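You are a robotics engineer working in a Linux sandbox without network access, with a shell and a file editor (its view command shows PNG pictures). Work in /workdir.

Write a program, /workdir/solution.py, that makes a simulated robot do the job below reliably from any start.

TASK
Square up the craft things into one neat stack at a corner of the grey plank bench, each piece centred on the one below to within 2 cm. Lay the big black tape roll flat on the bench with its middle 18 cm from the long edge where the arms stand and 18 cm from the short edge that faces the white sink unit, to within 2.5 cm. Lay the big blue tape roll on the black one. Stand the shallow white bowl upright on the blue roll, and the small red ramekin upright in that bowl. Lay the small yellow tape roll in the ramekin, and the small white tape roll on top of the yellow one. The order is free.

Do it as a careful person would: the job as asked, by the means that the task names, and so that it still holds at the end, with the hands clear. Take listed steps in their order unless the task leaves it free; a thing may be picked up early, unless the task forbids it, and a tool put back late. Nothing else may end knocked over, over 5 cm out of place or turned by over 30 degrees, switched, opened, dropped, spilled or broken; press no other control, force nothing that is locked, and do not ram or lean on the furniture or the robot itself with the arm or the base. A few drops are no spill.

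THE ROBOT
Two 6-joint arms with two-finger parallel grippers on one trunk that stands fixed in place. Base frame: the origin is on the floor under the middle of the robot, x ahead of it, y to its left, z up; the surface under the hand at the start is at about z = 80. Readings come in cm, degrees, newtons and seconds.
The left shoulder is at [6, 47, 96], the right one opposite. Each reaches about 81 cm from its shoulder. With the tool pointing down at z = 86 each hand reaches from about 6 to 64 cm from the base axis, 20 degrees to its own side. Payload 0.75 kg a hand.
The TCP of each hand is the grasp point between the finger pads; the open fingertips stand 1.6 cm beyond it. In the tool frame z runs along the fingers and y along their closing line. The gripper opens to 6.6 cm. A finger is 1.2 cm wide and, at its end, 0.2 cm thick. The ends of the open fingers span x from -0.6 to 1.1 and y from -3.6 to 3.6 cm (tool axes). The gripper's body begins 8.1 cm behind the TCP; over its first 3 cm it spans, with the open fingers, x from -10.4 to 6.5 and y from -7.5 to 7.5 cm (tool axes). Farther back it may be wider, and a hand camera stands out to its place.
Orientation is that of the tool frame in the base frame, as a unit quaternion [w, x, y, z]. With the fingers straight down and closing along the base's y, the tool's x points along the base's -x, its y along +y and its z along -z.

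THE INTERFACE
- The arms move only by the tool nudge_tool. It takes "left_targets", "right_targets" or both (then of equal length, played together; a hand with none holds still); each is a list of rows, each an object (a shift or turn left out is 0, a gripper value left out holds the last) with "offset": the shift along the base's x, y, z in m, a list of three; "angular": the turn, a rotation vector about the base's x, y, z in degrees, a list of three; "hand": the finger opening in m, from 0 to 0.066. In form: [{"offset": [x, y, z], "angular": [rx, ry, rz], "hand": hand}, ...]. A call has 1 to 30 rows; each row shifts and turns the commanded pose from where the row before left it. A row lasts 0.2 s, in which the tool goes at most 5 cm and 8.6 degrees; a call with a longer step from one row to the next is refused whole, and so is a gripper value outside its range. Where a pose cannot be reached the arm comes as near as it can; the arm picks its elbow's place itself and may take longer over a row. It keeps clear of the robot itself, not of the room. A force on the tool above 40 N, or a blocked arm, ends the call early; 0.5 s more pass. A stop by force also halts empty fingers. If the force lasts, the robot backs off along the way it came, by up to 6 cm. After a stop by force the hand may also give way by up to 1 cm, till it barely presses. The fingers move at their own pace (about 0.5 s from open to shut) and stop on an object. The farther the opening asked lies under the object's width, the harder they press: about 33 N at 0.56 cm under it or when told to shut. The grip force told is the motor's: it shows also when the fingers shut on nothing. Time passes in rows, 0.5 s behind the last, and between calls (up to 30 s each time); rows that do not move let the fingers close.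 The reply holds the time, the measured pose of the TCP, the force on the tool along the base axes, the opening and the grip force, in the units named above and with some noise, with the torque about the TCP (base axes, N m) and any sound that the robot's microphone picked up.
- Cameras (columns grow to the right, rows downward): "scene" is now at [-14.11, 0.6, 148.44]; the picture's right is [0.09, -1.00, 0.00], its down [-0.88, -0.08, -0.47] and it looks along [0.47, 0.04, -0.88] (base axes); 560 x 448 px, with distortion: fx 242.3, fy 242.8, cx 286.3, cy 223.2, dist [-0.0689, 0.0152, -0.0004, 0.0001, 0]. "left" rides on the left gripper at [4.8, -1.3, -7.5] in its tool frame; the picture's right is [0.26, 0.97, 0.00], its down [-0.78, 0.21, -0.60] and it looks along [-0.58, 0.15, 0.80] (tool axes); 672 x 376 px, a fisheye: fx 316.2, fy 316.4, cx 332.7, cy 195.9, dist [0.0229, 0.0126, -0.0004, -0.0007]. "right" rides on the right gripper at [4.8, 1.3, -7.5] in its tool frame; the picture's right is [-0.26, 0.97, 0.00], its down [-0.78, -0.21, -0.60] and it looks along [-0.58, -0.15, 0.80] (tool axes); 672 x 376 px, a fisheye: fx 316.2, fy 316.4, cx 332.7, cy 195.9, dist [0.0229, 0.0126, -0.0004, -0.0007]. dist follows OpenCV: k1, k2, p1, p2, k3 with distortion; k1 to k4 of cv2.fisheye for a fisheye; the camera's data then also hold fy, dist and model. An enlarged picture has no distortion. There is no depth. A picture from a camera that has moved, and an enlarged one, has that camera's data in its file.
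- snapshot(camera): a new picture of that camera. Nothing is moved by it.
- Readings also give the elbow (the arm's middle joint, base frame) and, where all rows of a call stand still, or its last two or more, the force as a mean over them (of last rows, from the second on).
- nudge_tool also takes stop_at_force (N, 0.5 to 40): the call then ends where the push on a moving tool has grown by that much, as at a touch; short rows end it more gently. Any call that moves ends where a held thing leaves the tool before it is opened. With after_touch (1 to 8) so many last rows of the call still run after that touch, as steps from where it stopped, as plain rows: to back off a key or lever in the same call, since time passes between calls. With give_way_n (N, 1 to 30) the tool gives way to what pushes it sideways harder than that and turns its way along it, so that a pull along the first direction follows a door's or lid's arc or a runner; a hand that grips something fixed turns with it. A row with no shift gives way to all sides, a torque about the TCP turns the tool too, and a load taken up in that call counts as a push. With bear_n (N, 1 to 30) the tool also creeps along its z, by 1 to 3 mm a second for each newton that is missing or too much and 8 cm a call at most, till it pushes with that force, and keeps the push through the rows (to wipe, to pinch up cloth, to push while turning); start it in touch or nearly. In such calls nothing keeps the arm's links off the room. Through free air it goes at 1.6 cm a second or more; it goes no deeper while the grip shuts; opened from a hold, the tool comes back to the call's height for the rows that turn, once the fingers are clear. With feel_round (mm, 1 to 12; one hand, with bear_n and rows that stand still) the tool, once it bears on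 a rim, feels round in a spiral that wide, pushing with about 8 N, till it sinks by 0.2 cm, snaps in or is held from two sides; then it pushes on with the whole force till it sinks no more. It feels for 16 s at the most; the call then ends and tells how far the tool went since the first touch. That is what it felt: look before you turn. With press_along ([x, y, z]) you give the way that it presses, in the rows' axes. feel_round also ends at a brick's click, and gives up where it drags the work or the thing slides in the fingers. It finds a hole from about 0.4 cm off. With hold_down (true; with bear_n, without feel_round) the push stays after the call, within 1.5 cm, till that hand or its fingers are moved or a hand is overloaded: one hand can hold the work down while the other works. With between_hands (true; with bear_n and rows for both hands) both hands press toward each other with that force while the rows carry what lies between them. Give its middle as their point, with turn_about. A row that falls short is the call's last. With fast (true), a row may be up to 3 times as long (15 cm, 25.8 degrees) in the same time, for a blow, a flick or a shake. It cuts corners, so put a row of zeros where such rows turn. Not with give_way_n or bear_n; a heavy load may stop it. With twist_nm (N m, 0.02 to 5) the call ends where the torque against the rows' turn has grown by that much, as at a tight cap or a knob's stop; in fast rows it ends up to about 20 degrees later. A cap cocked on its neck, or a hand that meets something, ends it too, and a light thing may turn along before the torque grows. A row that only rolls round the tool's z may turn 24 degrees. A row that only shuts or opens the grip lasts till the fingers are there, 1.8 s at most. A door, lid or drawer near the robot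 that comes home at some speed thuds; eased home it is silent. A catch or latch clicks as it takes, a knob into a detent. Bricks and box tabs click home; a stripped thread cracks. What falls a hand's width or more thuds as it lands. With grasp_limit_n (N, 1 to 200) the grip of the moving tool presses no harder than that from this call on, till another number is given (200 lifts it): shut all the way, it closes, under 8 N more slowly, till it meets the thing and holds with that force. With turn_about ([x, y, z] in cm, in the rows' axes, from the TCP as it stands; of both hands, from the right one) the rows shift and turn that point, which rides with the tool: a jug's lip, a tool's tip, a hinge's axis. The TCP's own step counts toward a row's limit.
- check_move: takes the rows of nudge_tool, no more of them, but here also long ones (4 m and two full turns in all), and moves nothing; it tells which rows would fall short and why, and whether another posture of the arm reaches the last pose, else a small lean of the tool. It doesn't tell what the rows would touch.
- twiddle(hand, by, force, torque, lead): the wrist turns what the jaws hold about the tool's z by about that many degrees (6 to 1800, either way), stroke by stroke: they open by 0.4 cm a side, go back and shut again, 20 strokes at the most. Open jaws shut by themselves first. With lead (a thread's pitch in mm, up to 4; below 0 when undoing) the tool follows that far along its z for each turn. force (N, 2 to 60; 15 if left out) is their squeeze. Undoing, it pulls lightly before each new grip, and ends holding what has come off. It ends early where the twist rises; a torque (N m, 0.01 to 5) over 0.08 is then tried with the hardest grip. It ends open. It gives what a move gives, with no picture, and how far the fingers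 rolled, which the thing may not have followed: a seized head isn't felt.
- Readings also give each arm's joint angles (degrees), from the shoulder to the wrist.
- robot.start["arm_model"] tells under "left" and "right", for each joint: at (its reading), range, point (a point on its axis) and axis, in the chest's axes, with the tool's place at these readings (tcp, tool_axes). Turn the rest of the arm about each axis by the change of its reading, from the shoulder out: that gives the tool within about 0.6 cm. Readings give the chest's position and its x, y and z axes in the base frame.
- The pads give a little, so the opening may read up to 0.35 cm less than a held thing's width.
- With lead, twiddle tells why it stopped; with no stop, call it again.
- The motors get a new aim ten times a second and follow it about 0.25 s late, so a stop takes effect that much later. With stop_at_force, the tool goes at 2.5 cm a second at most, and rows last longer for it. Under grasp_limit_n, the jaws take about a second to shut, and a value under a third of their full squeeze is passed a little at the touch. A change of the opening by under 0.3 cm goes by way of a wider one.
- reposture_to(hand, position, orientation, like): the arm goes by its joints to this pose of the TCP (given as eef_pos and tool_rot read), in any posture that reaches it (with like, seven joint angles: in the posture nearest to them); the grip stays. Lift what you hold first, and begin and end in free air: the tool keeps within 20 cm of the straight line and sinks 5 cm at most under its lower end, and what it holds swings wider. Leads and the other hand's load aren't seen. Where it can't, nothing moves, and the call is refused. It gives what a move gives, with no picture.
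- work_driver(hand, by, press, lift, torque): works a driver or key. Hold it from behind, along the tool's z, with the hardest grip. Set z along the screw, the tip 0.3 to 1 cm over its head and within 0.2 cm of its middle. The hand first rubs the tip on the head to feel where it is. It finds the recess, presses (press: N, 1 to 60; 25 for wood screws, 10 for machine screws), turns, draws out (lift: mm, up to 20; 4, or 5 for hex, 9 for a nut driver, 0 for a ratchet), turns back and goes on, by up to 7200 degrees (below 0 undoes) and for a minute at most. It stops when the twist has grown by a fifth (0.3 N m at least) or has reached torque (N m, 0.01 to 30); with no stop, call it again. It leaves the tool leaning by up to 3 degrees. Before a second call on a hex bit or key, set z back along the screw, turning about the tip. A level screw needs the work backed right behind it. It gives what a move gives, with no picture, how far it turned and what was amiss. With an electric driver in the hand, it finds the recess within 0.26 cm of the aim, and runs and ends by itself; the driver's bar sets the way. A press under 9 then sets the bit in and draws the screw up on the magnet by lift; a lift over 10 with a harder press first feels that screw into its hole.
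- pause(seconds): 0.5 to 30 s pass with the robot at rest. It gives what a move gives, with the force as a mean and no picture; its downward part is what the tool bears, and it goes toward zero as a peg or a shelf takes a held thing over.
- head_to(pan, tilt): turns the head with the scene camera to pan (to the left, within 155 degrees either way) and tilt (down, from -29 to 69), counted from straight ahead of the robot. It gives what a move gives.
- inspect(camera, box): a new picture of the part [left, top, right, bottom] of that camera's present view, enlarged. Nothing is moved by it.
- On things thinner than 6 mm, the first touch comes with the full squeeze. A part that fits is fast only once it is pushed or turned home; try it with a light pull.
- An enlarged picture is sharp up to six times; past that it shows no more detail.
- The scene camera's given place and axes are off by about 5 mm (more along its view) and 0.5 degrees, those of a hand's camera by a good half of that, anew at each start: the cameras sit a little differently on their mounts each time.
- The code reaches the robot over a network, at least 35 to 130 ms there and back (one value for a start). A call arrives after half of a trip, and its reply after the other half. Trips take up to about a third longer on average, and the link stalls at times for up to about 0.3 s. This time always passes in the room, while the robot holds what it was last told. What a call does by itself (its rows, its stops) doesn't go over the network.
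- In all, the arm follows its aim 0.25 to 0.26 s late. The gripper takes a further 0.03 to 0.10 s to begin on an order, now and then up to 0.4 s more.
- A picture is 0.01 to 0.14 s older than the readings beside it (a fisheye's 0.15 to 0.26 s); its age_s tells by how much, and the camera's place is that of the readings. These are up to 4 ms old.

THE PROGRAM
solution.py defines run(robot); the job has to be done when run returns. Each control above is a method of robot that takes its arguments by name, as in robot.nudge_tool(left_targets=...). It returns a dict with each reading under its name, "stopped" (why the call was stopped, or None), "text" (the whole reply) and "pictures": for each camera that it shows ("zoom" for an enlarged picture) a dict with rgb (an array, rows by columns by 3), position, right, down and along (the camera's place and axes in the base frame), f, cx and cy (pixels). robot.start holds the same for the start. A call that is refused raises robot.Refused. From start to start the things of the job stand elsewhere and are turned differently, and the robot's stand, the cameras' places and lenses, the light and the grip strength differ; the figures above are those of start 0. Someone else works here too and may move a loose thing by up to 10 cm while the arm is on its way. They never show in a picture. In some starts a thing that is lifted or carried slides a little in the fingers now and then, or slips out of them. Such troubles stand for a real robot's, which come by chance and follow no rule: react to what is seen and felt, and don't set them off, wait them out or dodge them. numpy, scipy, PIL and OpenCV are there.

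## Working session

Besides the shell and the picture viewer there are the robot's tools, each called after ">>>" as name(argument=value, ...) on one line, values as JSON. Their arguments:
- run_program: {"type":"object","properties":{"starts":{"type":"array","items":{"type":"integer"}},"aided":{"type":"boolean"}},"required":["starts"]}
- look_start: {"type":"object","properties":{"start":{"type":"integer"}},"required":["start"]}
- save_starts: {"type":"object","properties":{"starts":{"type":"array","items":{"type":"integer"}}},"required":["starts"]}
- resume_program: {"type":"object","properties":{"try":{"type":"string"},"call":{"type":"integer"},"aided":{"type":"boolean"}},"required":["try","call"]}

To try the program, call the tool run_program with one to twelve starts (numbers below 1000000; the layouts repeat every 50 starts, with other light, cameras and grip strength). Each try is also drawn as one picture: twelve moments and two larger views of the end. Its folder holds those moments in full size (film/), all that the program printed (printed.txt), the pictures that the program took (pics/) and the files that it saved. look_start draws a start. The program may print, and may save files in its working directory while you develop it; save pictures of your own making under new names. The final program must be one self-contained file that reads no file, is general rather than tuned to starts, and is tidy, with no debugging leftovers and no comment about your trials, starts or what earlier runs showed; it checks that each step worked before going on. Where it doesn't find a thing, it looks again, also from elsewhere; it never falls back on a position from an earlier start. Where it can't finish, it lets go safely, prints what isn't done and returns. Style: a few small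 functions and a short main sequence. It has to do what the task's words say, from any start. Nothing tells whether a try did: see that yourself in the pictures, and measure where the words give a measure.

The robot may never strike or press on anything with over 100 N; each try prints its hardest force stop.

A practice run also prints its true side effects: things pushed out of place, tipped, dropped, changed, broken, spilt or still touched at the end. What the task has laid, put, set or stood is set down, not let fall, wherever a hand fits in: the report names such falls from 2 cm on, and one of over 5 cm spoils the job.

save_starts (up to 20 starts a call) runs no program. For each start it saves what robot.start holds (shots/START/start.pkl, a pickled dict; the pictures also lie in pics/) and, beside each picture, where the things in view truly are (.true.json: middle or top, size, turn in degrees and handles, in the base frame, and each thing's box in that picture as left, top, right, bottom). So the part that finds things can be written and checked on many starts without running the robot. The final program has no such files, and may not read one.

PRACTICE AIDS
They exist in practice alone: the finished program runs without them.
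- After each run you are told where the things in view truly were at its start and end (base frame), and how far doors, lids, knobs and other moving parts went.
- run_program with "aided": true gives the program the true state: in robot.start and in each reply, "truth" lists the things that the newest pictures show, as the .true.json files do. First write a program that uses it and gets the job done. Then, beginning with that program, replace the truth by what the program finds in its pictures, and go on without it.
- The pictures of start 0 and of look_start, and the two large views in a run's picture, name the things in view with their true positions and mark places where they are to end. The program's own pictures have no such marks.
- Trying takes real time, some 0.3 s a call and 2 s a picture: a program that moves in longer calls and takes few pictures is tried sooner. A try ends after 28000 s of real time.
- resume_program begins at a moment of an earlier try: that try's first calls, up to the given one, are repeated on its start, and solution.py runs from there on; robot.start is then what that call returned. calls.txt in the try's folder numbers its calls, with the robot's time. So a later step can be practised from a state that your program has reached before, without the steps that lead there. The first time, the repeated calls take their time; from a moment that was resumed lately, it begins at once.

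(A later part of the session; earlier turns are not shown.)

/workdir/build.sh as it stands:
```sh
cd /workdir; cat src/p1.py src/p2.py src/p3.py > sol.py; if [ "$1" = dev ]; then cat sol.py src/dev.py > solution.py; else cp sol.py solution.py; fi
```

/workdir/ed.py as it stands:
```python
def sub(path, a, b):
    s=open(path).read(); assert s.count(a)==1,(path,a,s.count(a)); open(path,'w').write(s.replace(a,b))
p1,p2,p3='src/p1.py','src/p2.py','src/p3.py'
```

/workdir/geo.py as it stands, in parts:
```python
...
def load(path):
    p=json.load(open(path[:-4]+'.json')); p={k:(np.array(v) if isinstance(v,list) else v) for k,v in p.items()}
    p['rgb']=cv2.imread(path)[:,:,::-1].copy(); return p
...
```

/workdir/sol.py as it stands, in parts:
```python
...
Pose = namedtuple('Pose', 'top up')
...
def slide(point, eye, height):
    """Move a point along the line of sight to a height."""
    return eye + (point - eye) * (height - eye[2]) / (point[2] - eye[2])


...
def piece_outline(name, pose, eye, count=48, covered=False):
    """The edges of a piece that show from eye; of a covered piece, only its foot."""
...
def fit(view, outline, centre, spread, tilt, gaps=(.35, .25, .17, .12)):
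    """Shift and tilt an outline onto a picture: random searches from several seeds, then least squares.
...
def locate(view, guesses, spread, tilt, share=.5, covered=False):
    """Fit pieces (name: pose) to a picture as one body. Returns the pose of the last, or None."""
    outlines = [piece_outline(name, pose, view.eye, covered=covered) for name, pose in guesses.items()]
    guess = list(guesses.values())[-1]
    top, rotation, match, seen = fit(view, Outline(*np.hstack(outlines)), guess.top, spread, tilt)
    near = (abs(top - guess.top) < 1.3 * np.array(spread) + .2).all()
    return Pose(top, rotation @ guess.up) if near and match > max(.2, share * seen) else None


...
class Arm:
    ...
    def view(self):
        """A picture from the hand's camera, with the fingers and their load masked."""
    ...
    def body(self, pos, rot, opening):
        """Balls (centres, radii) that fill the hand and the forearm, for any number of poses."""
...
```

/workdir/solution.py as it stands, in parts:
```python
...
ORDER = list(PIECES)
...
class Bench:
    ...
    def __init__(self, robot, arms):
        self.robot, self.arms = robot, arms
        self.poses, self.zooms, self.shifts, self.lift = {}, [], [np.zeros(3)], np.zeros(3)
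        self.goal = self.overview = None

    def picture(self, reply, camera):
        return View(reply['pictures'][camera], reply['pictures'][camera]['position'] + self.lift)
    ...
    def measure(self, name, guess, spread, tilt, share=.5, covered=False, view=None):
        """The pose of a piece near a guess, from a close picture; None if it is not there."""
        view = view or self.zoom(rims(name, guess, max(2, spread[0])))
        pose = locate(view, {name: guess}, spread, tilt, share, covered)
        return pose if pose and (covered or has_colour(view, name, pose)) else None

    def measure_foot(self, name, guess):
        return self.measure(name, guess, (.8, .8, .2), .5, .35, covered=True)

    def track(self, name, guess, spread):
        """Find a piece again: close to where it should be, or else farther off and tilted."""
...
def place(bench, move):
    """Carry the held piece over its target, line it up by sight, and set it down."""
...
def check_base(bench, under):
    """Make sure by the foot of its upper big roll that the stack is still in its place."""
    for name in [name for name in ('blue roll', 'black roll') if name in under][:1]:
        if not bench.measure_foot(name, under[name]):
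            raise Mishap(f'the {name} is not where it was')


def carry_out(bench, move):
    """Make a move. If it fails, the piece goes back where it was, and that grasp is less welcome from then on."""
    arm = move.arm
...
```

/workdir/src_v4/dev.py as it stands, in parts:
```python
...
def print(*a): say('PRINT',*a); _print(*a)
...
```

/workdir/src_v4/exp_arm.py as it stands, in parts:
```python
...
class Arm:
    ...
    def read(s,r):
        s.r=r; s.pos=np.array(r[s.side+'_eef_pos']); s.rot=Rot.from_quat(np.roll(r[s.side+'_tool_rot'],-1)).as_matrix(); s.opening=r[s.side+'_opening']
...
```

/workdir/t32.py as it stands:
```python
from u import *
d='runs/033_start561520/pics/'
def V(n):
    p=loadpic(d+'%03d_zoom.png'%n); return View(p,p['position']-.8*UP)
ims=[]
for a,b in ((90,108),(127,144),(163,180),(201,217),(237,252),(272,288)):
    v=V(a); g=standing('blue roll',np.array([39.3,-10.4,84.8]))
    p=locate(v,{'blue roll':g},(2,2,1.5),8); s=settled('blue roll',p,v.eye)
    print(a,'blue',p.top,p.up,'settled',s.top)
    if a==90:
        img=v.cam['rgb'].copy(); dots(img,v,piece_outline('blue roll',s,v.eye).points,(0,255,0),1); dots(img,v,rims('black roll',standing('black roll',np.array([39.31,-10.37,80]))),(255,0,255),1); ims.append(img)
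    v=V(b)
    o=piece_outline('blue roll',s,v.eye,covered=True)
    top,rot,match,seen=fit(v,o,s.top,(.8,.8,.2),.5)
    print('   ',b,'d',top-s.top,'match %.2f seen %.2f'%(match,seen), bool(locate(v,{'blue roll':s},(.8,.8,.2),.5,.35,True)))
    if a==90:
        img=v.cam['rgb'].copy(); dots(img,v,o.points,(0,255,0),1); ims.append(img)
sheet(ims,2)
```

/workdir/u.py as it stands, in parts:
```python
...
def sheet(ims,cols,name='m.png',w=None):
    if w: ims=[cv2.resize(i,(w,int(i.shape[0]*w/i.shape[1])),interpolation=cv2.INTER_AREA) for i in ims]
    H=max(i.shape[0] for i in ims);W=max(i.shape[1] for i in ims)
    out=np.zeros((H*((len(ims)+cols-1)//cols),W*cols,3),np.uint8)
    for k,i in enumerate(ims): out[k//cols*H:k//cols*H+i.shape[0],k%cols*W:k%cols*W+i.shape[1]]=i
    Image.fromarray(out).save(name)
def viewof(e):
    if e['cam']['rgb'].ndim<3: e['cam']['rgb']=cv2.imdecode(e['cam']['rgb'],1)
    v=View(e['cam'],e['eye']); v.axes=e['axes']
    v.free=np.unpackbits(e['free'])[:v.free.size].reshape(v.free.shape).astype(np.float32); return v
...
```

View /workdir/m.png

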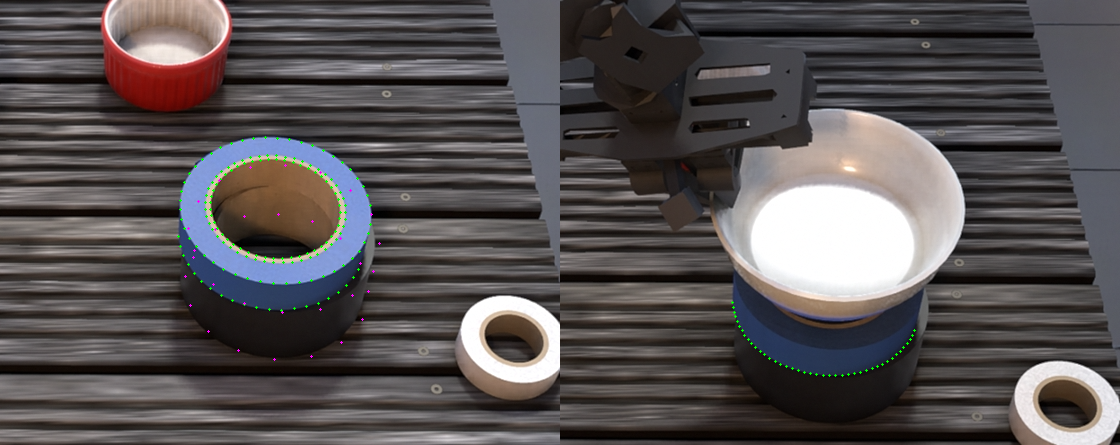

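```bash
cd /workdir && cp -r src src_v5 && cp sol.py sol_v1.py && python3 - <<'EOF'
from ed import *
sub(p1,'''    """Fit pieces (name: pose) to a picture as one body. Returns the pose of the last, or None."""
''','''    """Fit pieces (name: pose) to a picture as one body. Returns the pose of the last, or None.

    The foot of a covered piece tells nothing of its depth, so that piece keeps its height.
    """
''')
sub(p1,'''guess.top, spread, tilt)
    near =''','''guess.top, spread, tilt)
    if covered:
        top = slide(top, view.eye, guess.top[2])
    near =''')
EOF
cat src/p1.py src/p2.py src/p3.py > sol.py && python3 t32.py && cat > t33.py <<'EOF'
from u import *
import sol_v1
from multiprocessing import Pool
def one(d):
    out=[]
    for k,e in enumerate(pickle.load(open(d+'/log.pkl','rb'))):
        if not e.get('covered'): continue
        v=viewof(e); G={n:Pose(*p) for n,p in e['guesses'].items()}; n,g=list(G.items())[-1]
        f=e['fit']; top=slide(f[0],v.eye,g.top[2])
        ok=(abs(top-g.top)<1.3*np.array(e['spread'])+.2).all() and f[2]>max(.2,e['share']*f[3])
        neg=[]
        if k%5==0 and ok:
            for dd in ((2.5,0,0),(-2.5,0,0),(0,2.5,0),(1.8,-1.8,0),(6,0,0),(-5,2,0)):
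                neg.append(bool(locate(v,{n:Pose(g.top+dd,g.up)},e['spread'],e['tilt'],e['share'],True)))
        out.append((d[5:],k,e['stage'],n,e['ok'],ok,f[0]-g.top,top-g.top,f[2],neg))
    return out
ds=[d for d in sorted(glob.glob('runs/02[3-9]_*')) if os.path.exists(d+'/log.pkl')]
R=sum(Pool(4).map(one,ds),[])
print(len(ds),len(R))
for n in('blue roll','black roll'):
    r=[x for x in R if x[3]==n]; print(n,len(r),'old ok',sum(x[4] for x in r),'new ok',sum(x[5] for x in r),'|dz| pct',np.percentile([abs(x[6][2]) for x in r],[50,90,99,100]),'match pct',np.percentile([x[8] for x in r],[0,1,10,50]))
    ng=np.array([x[9] for x in r if x[9]]); print('  false accepts',ng.sum(0),'of',len(ng))
for x in R:
    if not x[4] or not x[5]: print(x[:9])
EOF
nproc; python3 t33.py | cut -c1-200 | head -50
```

```text
90 blue [39.59 -9.67 87.09] [-0.01 -0.    1.  ] settled [39.41 -9.64 87.3 ]
    108 d [ 0.49 -0.07 -0.64] match 1.00 seen 1.00 True
127 blue [39.59 -9.67 87.09] [-0.01 -0.    1.  ] settled [39.41 -9.64 87.3 ]
    144 d [ 0.48 -0.06 -0.58] match 1.00 seen 1.00 True
163 blue [39.59 -9.67 87.09] [-0.01 -0.    1.  ] settled [39.41 -9.64 87.3 ]
    180 d [ 0.44 -0.06 -0.59] match 1.00 seen 1.00 True
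201 blue [39.59 -9.67 87.09] [-0.01 -0.    1.  ] settled [39.41 -9.64 87.3 ]
    217 d [ 0.43 -0.06 -0.58] match 1.00 seen 1.00 True
237 blue [39.59 -9.67 87.09] [-0.01 -0.    1.  ] settled [39.41 -9.64 87.3 ]
    252 d [ 0.44 -0.06 -0.59] match 1.00 seen 1.00 True
272 blue [39.59 -9.67 87.09] [-0.01 -0.    1.  ] settled [39.41 -9.64 87.3 ]
    288 d [ 0.46 -0.06 -0.58] match 1.00 seen 1.00 True
2
39 646
blue roll 353 old ok 353 new ok 353 |dz| pct [0.01 0.02 0.05 0.37] match pct [0.93 0.93 0.95 1.  ]
  false accepts [35 52  0  0  5  1] of 64
black roll 293 old ok 293 new ok 293 |dz| pct [0.   0.01 0.02 0.02] match pct [0.38 0.41 0.58 0.69]
  false accepts [ 1  3  0  0 21  7] of 46
```

```bash
cd /workdir && cat > t34.py <<'EOF'
from u import *
from multiprocessing import Pool
DD=((1.6,0,0),(-1.6,0,0),(2.5,0,0),(-2.5,0,0),(0,1.6,0),(0,2.5,0),(1.8,-1.8,0),(4,0,0),(-4,0,0),(6,0,0),(-5,2,0),(9,3,0))
def one(d):
    out=[]
    for k,e in enumerate(pickle.load(open(d+'/log.pkl','rb'))):
        if not e.get('covered') or k%4: continue
        v=viewof(e); G={n:Pose(*p) for n,p in e['guesses'].items()}; n,g=list(G.items())[-1]
        row=[]
        for dd in DD:
            h=Pose(g.top+dd,g.up); top,_,m,s=fit(v,piece_outline(n,h,v.eye,covered=True),h.top,e['spread'],e['tilt'])
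            gate=1.3*np.array(e['spread'])+.2; t2=slide(top,v.eye,h.top[2])
            row.append((m,(abs(top-h.top)<gate).all(),(abs(t2-h.top)<gate).all(),*(top-h.top)))
        out.append((d[5:],k,e['stage'],n,e['fit'][2],np.array(row,float)))
    return out
ds=[d for d in sorted(glob.glob('runs/02[3-9]_*')) if os.path.exists(d+'/log.pkl')]
R=sum(Pool(2).map(one,ds),[]); pickle.dump(R,open('R.pkl','wb'))
for n in('blue roll','black roll'):
    A=np.array([x[5] for x in R if x[3]==n]); print(n,len(A))
    for j,dd in enumerate(DD):
        a=A[:,j]; ok=a[:,0]>.35
        print('  ',dd,'old',int((ok&(a[:,1]>0)).sum()),'new',int((ok&(a[:,2]>0)).sum()),'match of new-near',np.percentile(a[a[:,2]>0,0],[50,90,100]) if (a[:,2]>0).any() else '', 'median d',np.median(a[:,3:],0))
EOF
time python3 t34.py
```

```text
blue roll 84
   (1.6, 0, 0) old 0 new 0 match of new-near  median d [-1.59 -0.   -0.01]
   (-1.6, 0, 0) old 1 new 2 match of new-near [0.16 0.63 0.7 ] median d [ 1.6  0.  -0. ]
   (2.5, 0, 0) old 44 new 44 match of new-near [0.43 0.49 0.52] median d [-0.03 -0.21  0.  ]
   (-2.5, 0, 0) old 11 new 58 match of new-near [0.54 0.83 0.91] median d [ 1.   0.1 -2.5]
   (0, 1.6, 0) old 2 new 2 match of new-near [0.57 0.68 0.7 ] median d [ 0.01 -1.6  -0.01]
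   (0, 2.5, 0) old 0 new 0 match of new-near [0.1  0.13 0.19] median d [-0.61 -0.7  -0.  ]
   (1.8, -1.8, 0) old 4 new 5 match of new-near [0.12 0.25 0.64] median d [-1.12  0.64 -0.  ]
   (4, 0, 0) old 4 new 5 match of new-near [0.23 0.31 0.41] median d [ 0.14 -0.12  0.01]
   (-4, 0, 0) old 20 new 64 match of new-near [0.52 0.8  0.91] median d [ 2.25  0.1  -2.27]
   (6, 0, 0) old 6 new 6 match of new-near [0.09 0.35 0.36] median d [ 0.4  -0.18  0.  ]
   (-5, 2, 0) old 0 new 1 match of new-near [0.11 0.19 0.49] median d [ 0.07 -0.08  0.  ]
   (9, 3, 0) old 0 new 0 match of new-near [0.07 0.13 0.18] median d [-0.04  0.1  -0.  ]
black roll 70
   (1.6, 0, 0) old 0 new 0 match of new-near [0.17 0.2  0.31] median d [ 0.25 -0.07  0.  ]
   (-1.6, 0, 0) old 5 new 5 match of new-near [0.29 0.34 0.4 ] median d [ 0.19 -0.17  0.01]
   (2.5, 0, 0) old 1 new 3 match of new-near [0.16 0.21 0.89] median d [-0.28 -0.22  0.  ]
   (-2.5, 0, 0) old 2 new 2 match of new-near [0.28 0.33 0.36] median d [ 0.17 -0.17  0.  ]
   (0, 1.6, 0) old 18 new 18 match of new-near [0.31 0.38 0.41] median d [-0.08 -0.97  0.  ]
   (0, 2.5, 0) old 1 new 1 match of new-near [0.27 0.31 0.35] median d [ 0.13 -0.16  0.  ]
   (1.8, -1.8, 0) old 0 new 0 match of new-near [0.17 0.24 0.3 ] median d [-0.37 -0.8  -0.  ]
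   (4, 0, 0) old 9 new 12 match of new-near [0.15 0.82 0.87] median d [-0.4  -0.18  0.01]
   (-4, 0, 0) old 12 new 13 match of new-near [0.28 0.38 0.66] median d [ 0.31 -0.06  0.  ]
   (6, 0, 0) old 16 new 40 match of new-near [0.74 0.86 0.95] median d [-0.51 -0.09  0.  ]
   (-5, 2, 0) old 5 new 7 match of new-near [0.28 0.35 0.66] median d [ 0.08 -0.42  0.  ]
   (9, 3, 0) old 1 new 1 match of new-near [0.16 0.21 0.38] median d [0.11 0.33 0.  ]
real	1m58.208s
user	3m42.561s
sys	0m11.212s
```

```bash
cd /workdir && cp src_v5/*.py src/ && cat src/p1.py src/p2.py src/p3.py > sol.py && cmp sol.py final_v1.py && cat > t34.py <<'EOF'
from u import *
from multiprocessing import Pool
DD=((0,0,0),(.6,.4,0),(-.6,-.4,0),(1.6,0,0),(-1.6,0,0),(2.5,0,0),(-2.5,0,0),(0,1.6,0),(0,2.5,0),(1.8,-1.8,0),(4,0,0),(-4,0,0),(6,0,0),(-5,2,0),(9,3,0))
SP=(.8,.8,float(sys.argv[1]))
def one(d):
    out=[]
    for k,e in enumerate(pickle.load(open(d+'/log.pkl','rb'))):
        if not e.get('covered') or k%3: continue
        v=viewof(e); G={n:Pose(*p) for n,p in e['guesses'].items()}; n,g=list(G.items())[-1]
        row=[]
        for dd in DD:
            h=Pose(g.top+dd,g.up); top,_,m,s=fit(v,piece_outline(n,h,v.eye,covered=True),h.top,SP,e['tilt'])
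            gate=1.3*np.array(SP)+.2
            row.append((m,(abs(top-h.top)<gate).all(),0,*(top-h.top)))
        out.append((d[5:],k,e['stage'],n,e['fit'][2],np.array(row,float)))
    return out
ds=[d for d in sorted(glob.glob('runs/02[3-9]_*')) if os.path.exists(d+'/log.pkl')]
R=sum(Pool(2).map(one,ds),[]); pickle.dump(R,open('R.pkl','wb'))
for n in('blue roll','black roll'):
    A=np.array([x[5] for x in R if x[3]==n]); print(n,len(A))
    for j,dd in enumerate(DD):
        a=A[:,j]; near=a[:,1]>0
        print('  ',dd,'accepted at .35/.6:',int((near&(a[:,0]>.35)).sum()),int((near&(a[:,0]>.6)).sum()),'match',np.percentile(a[near,0],[0,50,100]) if near.any() else '', 'max |dz| %.2f'%abs(a[:,5]).max())
EOF
time python3 t34.py .01; sed -i 's/(\.8,\.8,\.2)/(.8,.8,.01)/g' t32.py; python3 t32.py | grep match
```

```text
blue roll 125
   (0, 0, 0) accepted at .35/.6: 125 125 match [0.93 1.   1.  ] max |dz| 0.00
   (0.6, 0.4, 0) accepted at .35/.6: 125 125 match [0.93 1.   1.  ] max |dz| 0.00
   (-0.6, -0.4, 0) accepted at .35/.6: 125 125 match [0.93 1.   1.  ] max |dz| 0.00
   (1.6, 0, 0) accepted at .35/.6: 0 0 match  max |dz| 0.03
   (-1.6, 0, 0) accepted at .35/.6: 4 3 match [0.12 0.17 0.73] max |dz| 3.07
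   (2.5, 0, 0) accepted at .35/.6: 57 0 match [0.04 0.36 0.55] max |dz| 2.00
   (-2.5, 0, 0) accepted at .35/.6: 32 7 match [0.08 0.32 0.79] max |dz| 3.52
   (0, 1.6, 0) accepted at .35/.6: 3 2 match [0.16 0.59 1.  ] max |dz| 0.00
   (0, 2.5, 0) accepted at .35/.6: 0 0 match [0.06 0.1  0.19] max |dz| 0.00
   (1.8, -1.8, 0) accepted at .35/.6: 5 2 match [0.07 0.11 0.63] max |dz| 1.39
   (4, 0, 0) accepted at .35/.6: 6 0 match [0.03 0.24 0.5 ] max |dz| 0.00
   (-4, 0, 0) accepted at .35/.6: 35 11 match [0.07 0.34 0.76] max |dz| 3.71
   (6, 0, 0) accepted at .35/.6: 12 1 match [0.03 0.12 0.6 ] max |dz| 0.00
   (-5, 2, 0) accepted at .35/.6: 0 0 match [0.03 0.1  0.28] max |dz| 1.61
   (9, 3, 0) accepted at .35/.6: 0 0 match [0.02 0.07 0.17] max |dz| 0.00
black roll 101
   (0, 0, 0) accepted at .35/.6: 101 89 match [0.41 0.69 0.87] max |dz| 0.00
   (0.6, 0.4, 0) accepted at .35/.6: 101 91 match [0.36 0.69 0.87] max |dz| 0.00
   (-0.6, -0.4, 0) accepted at .35/.6: 88 78 match [0.24 0.7  0.87] max |dz| 0.98
   (1.6, 0, 0) accepted at .35/.6: 0 0 match [0.09 0.15 0.25] max |dz| 3.95
   (-1.6, 0, 0) accepted at .35/.6: 10 2 match [0.19 0.29 0.87] max |dz| 0.00
   (2.5, 0, 0) accepted at .35/.6: 7 2 match [0.09 0.16 0.81] max |dz| 5.79
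   (-2.5, 0, 0) accepted at .35/.6: 10 2 match [0.16 0.28 0.75] max |dz| 0.00
   (0, 1.6, 0) accepted at .35/.6: 23 0 match [0.2  0.32 0.44] max |dz| 0.00
   (0, 2.5, 0) accepted at .35/.6: 0 0 match [0.21 0.28 0.35] max |dz| 0.00
   (1.8, -1.8, 0) accepted at .35/.6: 0 0 match [0.1  0.18 0.25] max |dz| 3.88
   (4, 0, 0) accepted at .35/.6: 16 5 match [0.04 0.17 0.82] max |dz| 6.68
   (-4, 0, 0) accepted at .35/.6: 17 2 match [0.07 0.28 0.71] max |dz| 1.44
   (6, 0, 0) accepted at .35/.6: 30 9 match [0.05 0.28 0.85] max |dz| 6.55
   (-5, 2, 0) accepted at .35/.6: 8 0 match [0.02 0.25 0.43] max |dz| 1.69
   (9, 3, 0) accepted at .35/.6: 1 0 match [0.08 0.15 0.38] max |dz| 0.88
    108 d [ 0.07  0.   -0.  ] match 1.00 seen 1.00 True
    144 d [ 0.1   0.01 -0.  ] match 1.00 seen 1.00 True
    180 d [ 0.05  0.01 -0.  ] match 1.00 seen 1.00 True
    217 d [ 0.05  0.01 -0.  ] match 1.00 seen 1.00 True
    252 d [ 0.05  0.01 -0.  ] match 1.00 seen 1.00 True
    288 d [ 0.07  0.01 -0.  ] match 1.00 seen 1.00 True
real	3m44.386s
user	6m57.475s
sys	0m21.574s
```

```bash
cd /workdir && cat > t35.py <<'EOF'
from u import *
R=[]
for d in sorted(glob.glob('runs/02[0-9]_*')):
    if not os.path.exists(d+'/log.pkl'): continue
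    for k,e in enumerate(pickle.load(open(d+'/log.pkl','rb'))):
        n=list(e['guesses'])[-1]; g=Pose(*e['guesses'][n])
        kind='foot' if e.get('covered') else 'hand' if e['cam'].get('model') else 'zoom'
        R.append((kind,e['stage'],n,tuple(e['spread']),e['share'],e['ok'],e['fit'][2],e['fit'][3],d,k,e['fit'][0]-g.top))
import collections
G=collections.defaultdict(list)
for r in R: G[r[:5]].append(r)
for key in sorted(G):
    v=G[key]; ok=[r for r in v if r[5]]
    if len(ok)<8: continue
    margin=np.array([r[6]/max(.2,r[4]*r[7]) for r in ok]); gate=np.array([(abs(r[10])/(1.3*np.array(r[3])+.2)).max() for r in ok])
    print(key,len(v),'fail',len(v)-len(ok),'match/limit min,5%,med',np.percentile(margin,[0,5,50]),'gate max,95%',np.percentile(gate,[100,95]))
low=sorted([r for r in R if r[0]=='foot' and r[1]=='place' and r[2]=='black roll'],key=lambda r:r[6])[:6]
ims=[]
for r in low:
    print(r[6],r[8],r[9]); e=pickle.load(open(r[8]+'/log.pkl','rb'))[r[9]]; viewof(e); ims.append(e['cam']['rgb'])
sheet(ims,3,w=500)
EOF
python3 t35.py
```

```text
('foot', 'place', 'black roll', (0.8, 0.8, 0.2), 0.35) 56 fail 0 match/limit min,5%,med [1.18 1.42 1.91] gate max,95% [0.19 0.05]
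('foot', 'place', 'blue roll', (0.8, 0.8, 0.2), 0.35) 222 fail 1 match/limit min,5%,med [2.65 2.66 2.86] gate max,95% [0.8  0.07]
('foot', 'survey', 'black roll', (0.8, 0.8, 0.2), 0.35) 386 fail 8 match/limit min,5%,med [1.02 1.39 1.95] gate max,95% [0.97 0.04]
('foot', 'survey', 'blue roll', (0.8, 0.8, 0.2), 0.35) 294 fail 0 match/limit min,5%,med [2.65 2.72 2.86] gate max,95% [0.91 0.07]
('hand', 'pick', 'black roll', (1, 1, 0.8), 0.5) 62 fail 6 match/limit min,5%,med [1.05 1.85 2.  ] gate max,95% [0.48 0.3 ]
('hand', 'pick', 'black roll', (2.2, 2.2, 1.5), 0.5) 62 fail 0 match/limit min,5%,med [1.06 1.74 1.9 ] gate max,95% [0.79 0.54]
('hand', 'pick', 'blue roll', (1, 1, 0.8), 0.5) 64 fail 4 match/limit min,5%,med [1.69 1.82 1.97] gate max,95% [0.36 0.26]
('hand', 'pick', 'blue roll', (2.2, 2.2, 1.5), 0.5) 65 fail 1 match/limit min,5%,med [1.77 1.9  1.98] gate max,95% [0.97 0.49]
('hand', 'pick', 'bowl', (1, 1, 0.8), 0.5) 62 fail 1 match/limit min,5%,med [1.48 1.82 2.  ] gate max,95% [0.55 0.32]
('hand', 'pick', 'bowl', (2.2, 2.2, 1.5), 0.5) 63 fail 1 match/limit min,5%,med [1.07 1.76 2.  ] gate max,95% [0.79 0.61]
('hand', 'pick', 'ramekin', (1, 1, 0.8), 0.5) 66 fail 0 match/limit min,5%,med [1.74 1.9  2.  ] gate max,95% [0.66 0.34]
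('hand', 'pick', 'ramekin', (2.2, 2.2, 1.5), 0.5) 69 fail 2 match/limit min,5%,med [1.6  1.79 1.97] gate max,95% [0.96 0.65]
('hand', 'pick', 'white roll', (1, 1, 0.8), 0.5) 78 fail 4 match/limit min,5%,med [1.51 1.69 1.89] gate max,95% [0.23 0.19]
('hand', 'pick', 'white roll', (2.2, 2.2, 1.5), 0.5) 78 fail 0 match/limit min,5%,med [1.83 1.86 1.98] gate max,95% [0.52 0.33]
('hand', 'pick', 'yellow roll', (1, 1, 0.8), 0.5) 113 fail 6 match/limit min,5%,med [1.51 1.69 1.92] gate max,95% [0.32 0.22]
('hand', 'pick', 'yellow roll', (2.2, 2.2, 1.5), 0.5) 114 fail 1 match/limit min,5%,med [1.15 1.57 1.99] gate max,95% [0.6 0.4]
('hand', 'place', 'ramekin', (1, 1, 1), 0.5) 111 fail 0 match/limit min,5%,med [1.56 1.68 1.85] gate max,95% [0.23 0.11]
('hand', 'place', 'ramekin', (2.5, 2.5, 1.5), 0.5) 111 fail 0 match/limit min,5%,med [1.5  1.74 1.89] gate max,95% [0.3  0.15]
('hand', 'survey', 'blue roll', (2, 2, 2), 0.63) 185 fail 171 match/limit min,5%,med [1.02 1.05 1.11] gate max,95% [0.95 0.87]
('hand', 'survey', 'white roll', (2, 2, 2), 0.63) 325 fail 300 match/limit min,5%,med [1.44 1.44 1.49] gate max,95% [0.1  0.09]
('zoom', 'place', 'black roll', (1, 1, 1), 0.5) 56 fail 0 match/limit min,5%,med [1.15 1.24 1.4 ] gate max,95% [0.69 0.1 ]
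('zoom', 'place', 'black roll', (2.5, 2.5, 1.5), 0.5) 56 fail 0 match/limit min,5%,med [1.21 1.22 1.42] gate max,95% [0.97 0.32]
('zoom', 'place', 'blue roll', (1, 1, 1), 0.5) 58 fail 0 match/limit min,5%,med [1.39 1.5  1.61] gate max,95% [0.08 0.07]
('zoom', 'place', 'blue roll', (2.5, 2.5, 1.5), 0.5) 58 fail 0 match/limit min,5%,med [1.38 1.49 1.6 ] gate max,95% [0.32 0.24]
('zoom', 'place', 'bowl', (1, 1, 1), 0.5) 60 fail 1 match/limit min,5%,med [1.43 1.5  1.77] gate max,95% [0.14 0.1 ]
('zoom', 'place', 'bowl', (2.5, 2.5, 1.5), 0.5) 60 fail 1 match/limit min,5%,med [1.5  1.52 1.73] gate max,95% [0.88 0.4 ]
('zoom', 'place', 'ramekin', (1, 1, 1), 0.5) 60 fail 1 match/limit min,5%,med [1.09 1.25 1.5 ] gate max,95% [0.36 0.28]
('zoom', 'place', 'ramekin', (2.5, 2.5, 1.5), 0.5) 62 fail 3 match/limit min,5%,med [1.37 1.45 1.65] gate max,95% [0.46 0.41]
('zoom', 'survey', 'black roll', (2, 2, 1.5), 0.5) 81 fail 10 match/limit min,5%,med [1.46 1.84 1.9 ] gate max,95% [0.45 0.22]
('zoom', 'survey', 'black roll', (2, 2, 2), 0.63) 278 fail 96 match/limit min,5%,med [1.12 1.13 1.47] gate max,95% [0.99 0.8 ]
('zoom', 'survey', 'blue roll', (2, 2, 1.5), 0.5) 164 fail 8 match/limit min,5%,med [1.93 1.96 1.99] gate max,95% [0.5  0.18]
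('zoom', 'survey', 'blue roll', (2, 2, 2), 0.63) 232 fail 120 match/limit min,5%,med [1.55 1.57 1.59] gate max,95% [0.55 0.38]
('zoom', 'survey', 'bowl', (2, 2, 1.5), 0.5) 457 fail 6 match/limit min,5%,med [1.37 1.75 1.93] gate max,95% [0.78 0.15]
('zoom', 'survey', 'bowl', (2, 2, 2), 0.63) 174 fail 53 match/limit min,5%,med [1.28 1.39 1.46] gate max,95% [0.85 0.52]
('zoom', 'survey', 'ramekin', (2, 2, 1.5), 0.5) 457 fail 9 match/limit min,5%,med [1.06 1.5  1.66] gate max,95% [0.96 0.28]
('zoom', 'survey', 'ramekin', (2, 2, 2), 0.63) 165 fail 42 match/limit min,5%,med [1.18 1.51 1.59] gate max,95% [0.67 0.57]
('zoom', 'survey', 'white roll', (2, 2, 1.5), 0.5) 458 fail 27 match/limit min,5%,med [1.22 1.96 2.  ] gate max,95% [0.42 0.12]
('zoom', 'survey', 'white roll', (2, 2, 2), 0.63) 448 fail 332 match/limit min,5%,med [1.42 1.55 1.59] gate max,95% [0.59 0.36]
('zoom', 'survey', 'yellow roll', (2, 2, 1.5), 0.5) 402 fail 9 match/limit min,5%,med [1.06 1.63 2.  ] gate max,95% [0.99 0.18]
('zoom', 'survey', 'yellow roll', (2, 2, 2), 0.63) 156 fail 31 match/limit min,5%,med [1.15 1.57 1.59] gate max,95% [0.89 0.38]
0.4125229719180511 runs/027_start354 27
0.4167752011205338 runs/021_start238 26
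0.43575360246096284 runs/020_start238 419
0.5179431039533724 runs/026_start319 26
0.5186739190277331 runs/020_start241 36
0.5203475010556327 runs/026_start348 25
```

View /workdir/m.png

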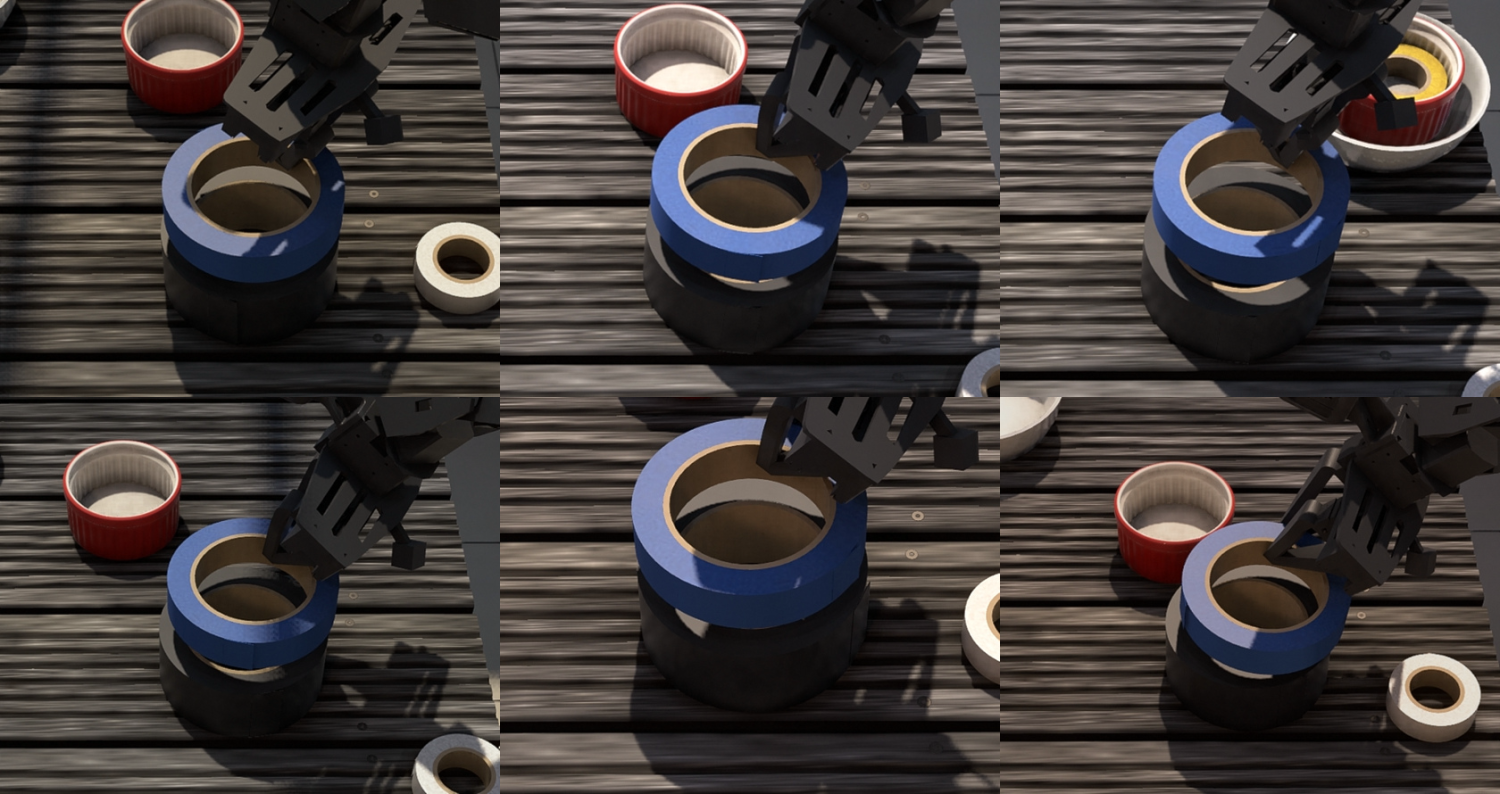

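```bash
cd /workdir && grep -n "def measure_foot\|def check_base\|self.goal = self.overview = None" src/p*.py && python3 - <<'EOF'
from ed import *
import glob
def where(a): return [f for f in (p1,p2,p3) if a in open(f).read()][0]
def rep(a,b): sub(where(a),a,b)
rep('''    def measure_foot(self, name, guess):
        return self.measure(name, guess, (.8, .8, .2), .5, .35, covered=True)
''','''    def measure_foot(self, name, guess):
        """A covered roll, at its known height: its foot tells no depth. The black one hardly stands out."""
        return self.measure(name, guess, (.8, .8, .01), .5, .35 if name == 'black roll' else .6, covered=True)
''')
rep('''        self.goal = self.overview = None
''','''        self.goal = self.overview = None
        self.feet_missed = dict.fromkeys(ORDER, 0)
''')
rep('''    """Make sure by the foot of its upper big roll that the stack is still in its place."""
    for name in [name for name in ('blue roll', 'black roll') if name in under][:1]:
        if not bench.measure_foot(name, under[name]):
            raise''','''    """Make sure by the foot of its upper big roll that the stack is still in its place.

    In deep shadow a foot does not show at all; once it was missed twice, the last survey has to do.
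    """
    for name in [name for name in ('blue roll', 'black roll') if name in under][:1]:
        if bench.feet_missed[name] < 2 and not bench.measure_foot(name, under[name]):
            bench.feet_missed[name] += 1
            raise''')
EOF
bash build.sh && diff final_v1.py solution.py; awk 'length>120' solution.py; python3 -m pyflakes solution.py 2>/dev/null; cp solution.py final_v2.py
```

```text
src/p3.py:14:        self.goal = self.overview = None
src/p3.py:37:    def measure_foot(self, name, guess):
src/p3.py:228:def check_base(bench, under):
644a645
>         self.feet_missed = dict.fromkeys(ORDER, 0)
668c669,670
<         return self.measure(name, guess, (.8, .8, .2), .5, .35, covered=True)
---
>         """A covered roll, at its known height: its foot tells no depth. The black one hardly stands out."""
>         return self.measure(name, guess, (.8, .8, .01), .5, .35 if name == 'black roll' else .6, covered=True)
859c861,864
<     """Make sure by the foot of its upper big roll that the stack is still in its place."""
---
>     """Make sure by the foot of its upper big roll that the stack is still in its place.
> 
>     In deep shadow a foot does not show at all; once it was missed twice, the last survey has to do.
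>     """
861c866,867
<         if not bench.measure_foot(name, under[name]):
---
>         if bench.feet_missed[name] < 2 and not bench.measure_foot(name, under[name]):
>             bench.feet_missed[name] += 1
```

>>> run_program(starts=[561520])

```text
start 561520: the program ran to its end; ended at 290 s after 201 calls; force stops 0; side effects: none; picture: runs/034_start561520/film.png
truly, at the start (base frame, cm): duct tape middle [30.3, -3.0, 82.4], turned 170.0 degrees; bench top top [62.5, 52.0, 80.0], turned -90.0 degrees; masking tape middle [62.6, -18.5, 81.2], turned 91.0 degrees; shallow bowl middle [52.0, 15.3, 82.2], turned -12.0 degrees; ramekin middle [57.4, -3.4, 82.3], turned -134.0 degrees; dish top [52.0, 15.3, 80.5], turned -12.0 degrees; insulating tape middle [37.0, 24.0, 80.9], turned -118.0 degrees; ramekin top [57.4, -3.4, 80.8], turned -134.0 degrees; insulating tape middle [33.1, -23.6, 80.9], turned 12.0 degrees
truly, at the end (base frame, cm): duct tape middle [38.6, -9.7, 82.4], turned 154.0 degrees; bench top top [62.5, 52.0, 80.0], turned -90.0 degrees; masking tape middle [38.6, -9.4, 86.0], turned 140.0 degrees; shallow bowl middle [38.8, -9.5, 89.5], turned 6.0 degrees; ramekin middle [38.5, -9.3, 90.1], turned -91.0 degrees; dish top [38.8, -9.5, 87.8], turned 6.0 degrees; insulating tape middle [38.3, -9.2, 89.5], turned 163.0 degrees; ramekin top [38.5, -9.3, 88.6], turned -91.0 degrees; insulating tape middle [38.5, -9.1, 91.4], turned 34.0 degrees
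truly, parts that move: air pump dial turns from 0 (shut) to 90 (open) degrees: 0 at the start, 0 to 0 on the way, 0 at the end
The stack is done.
```

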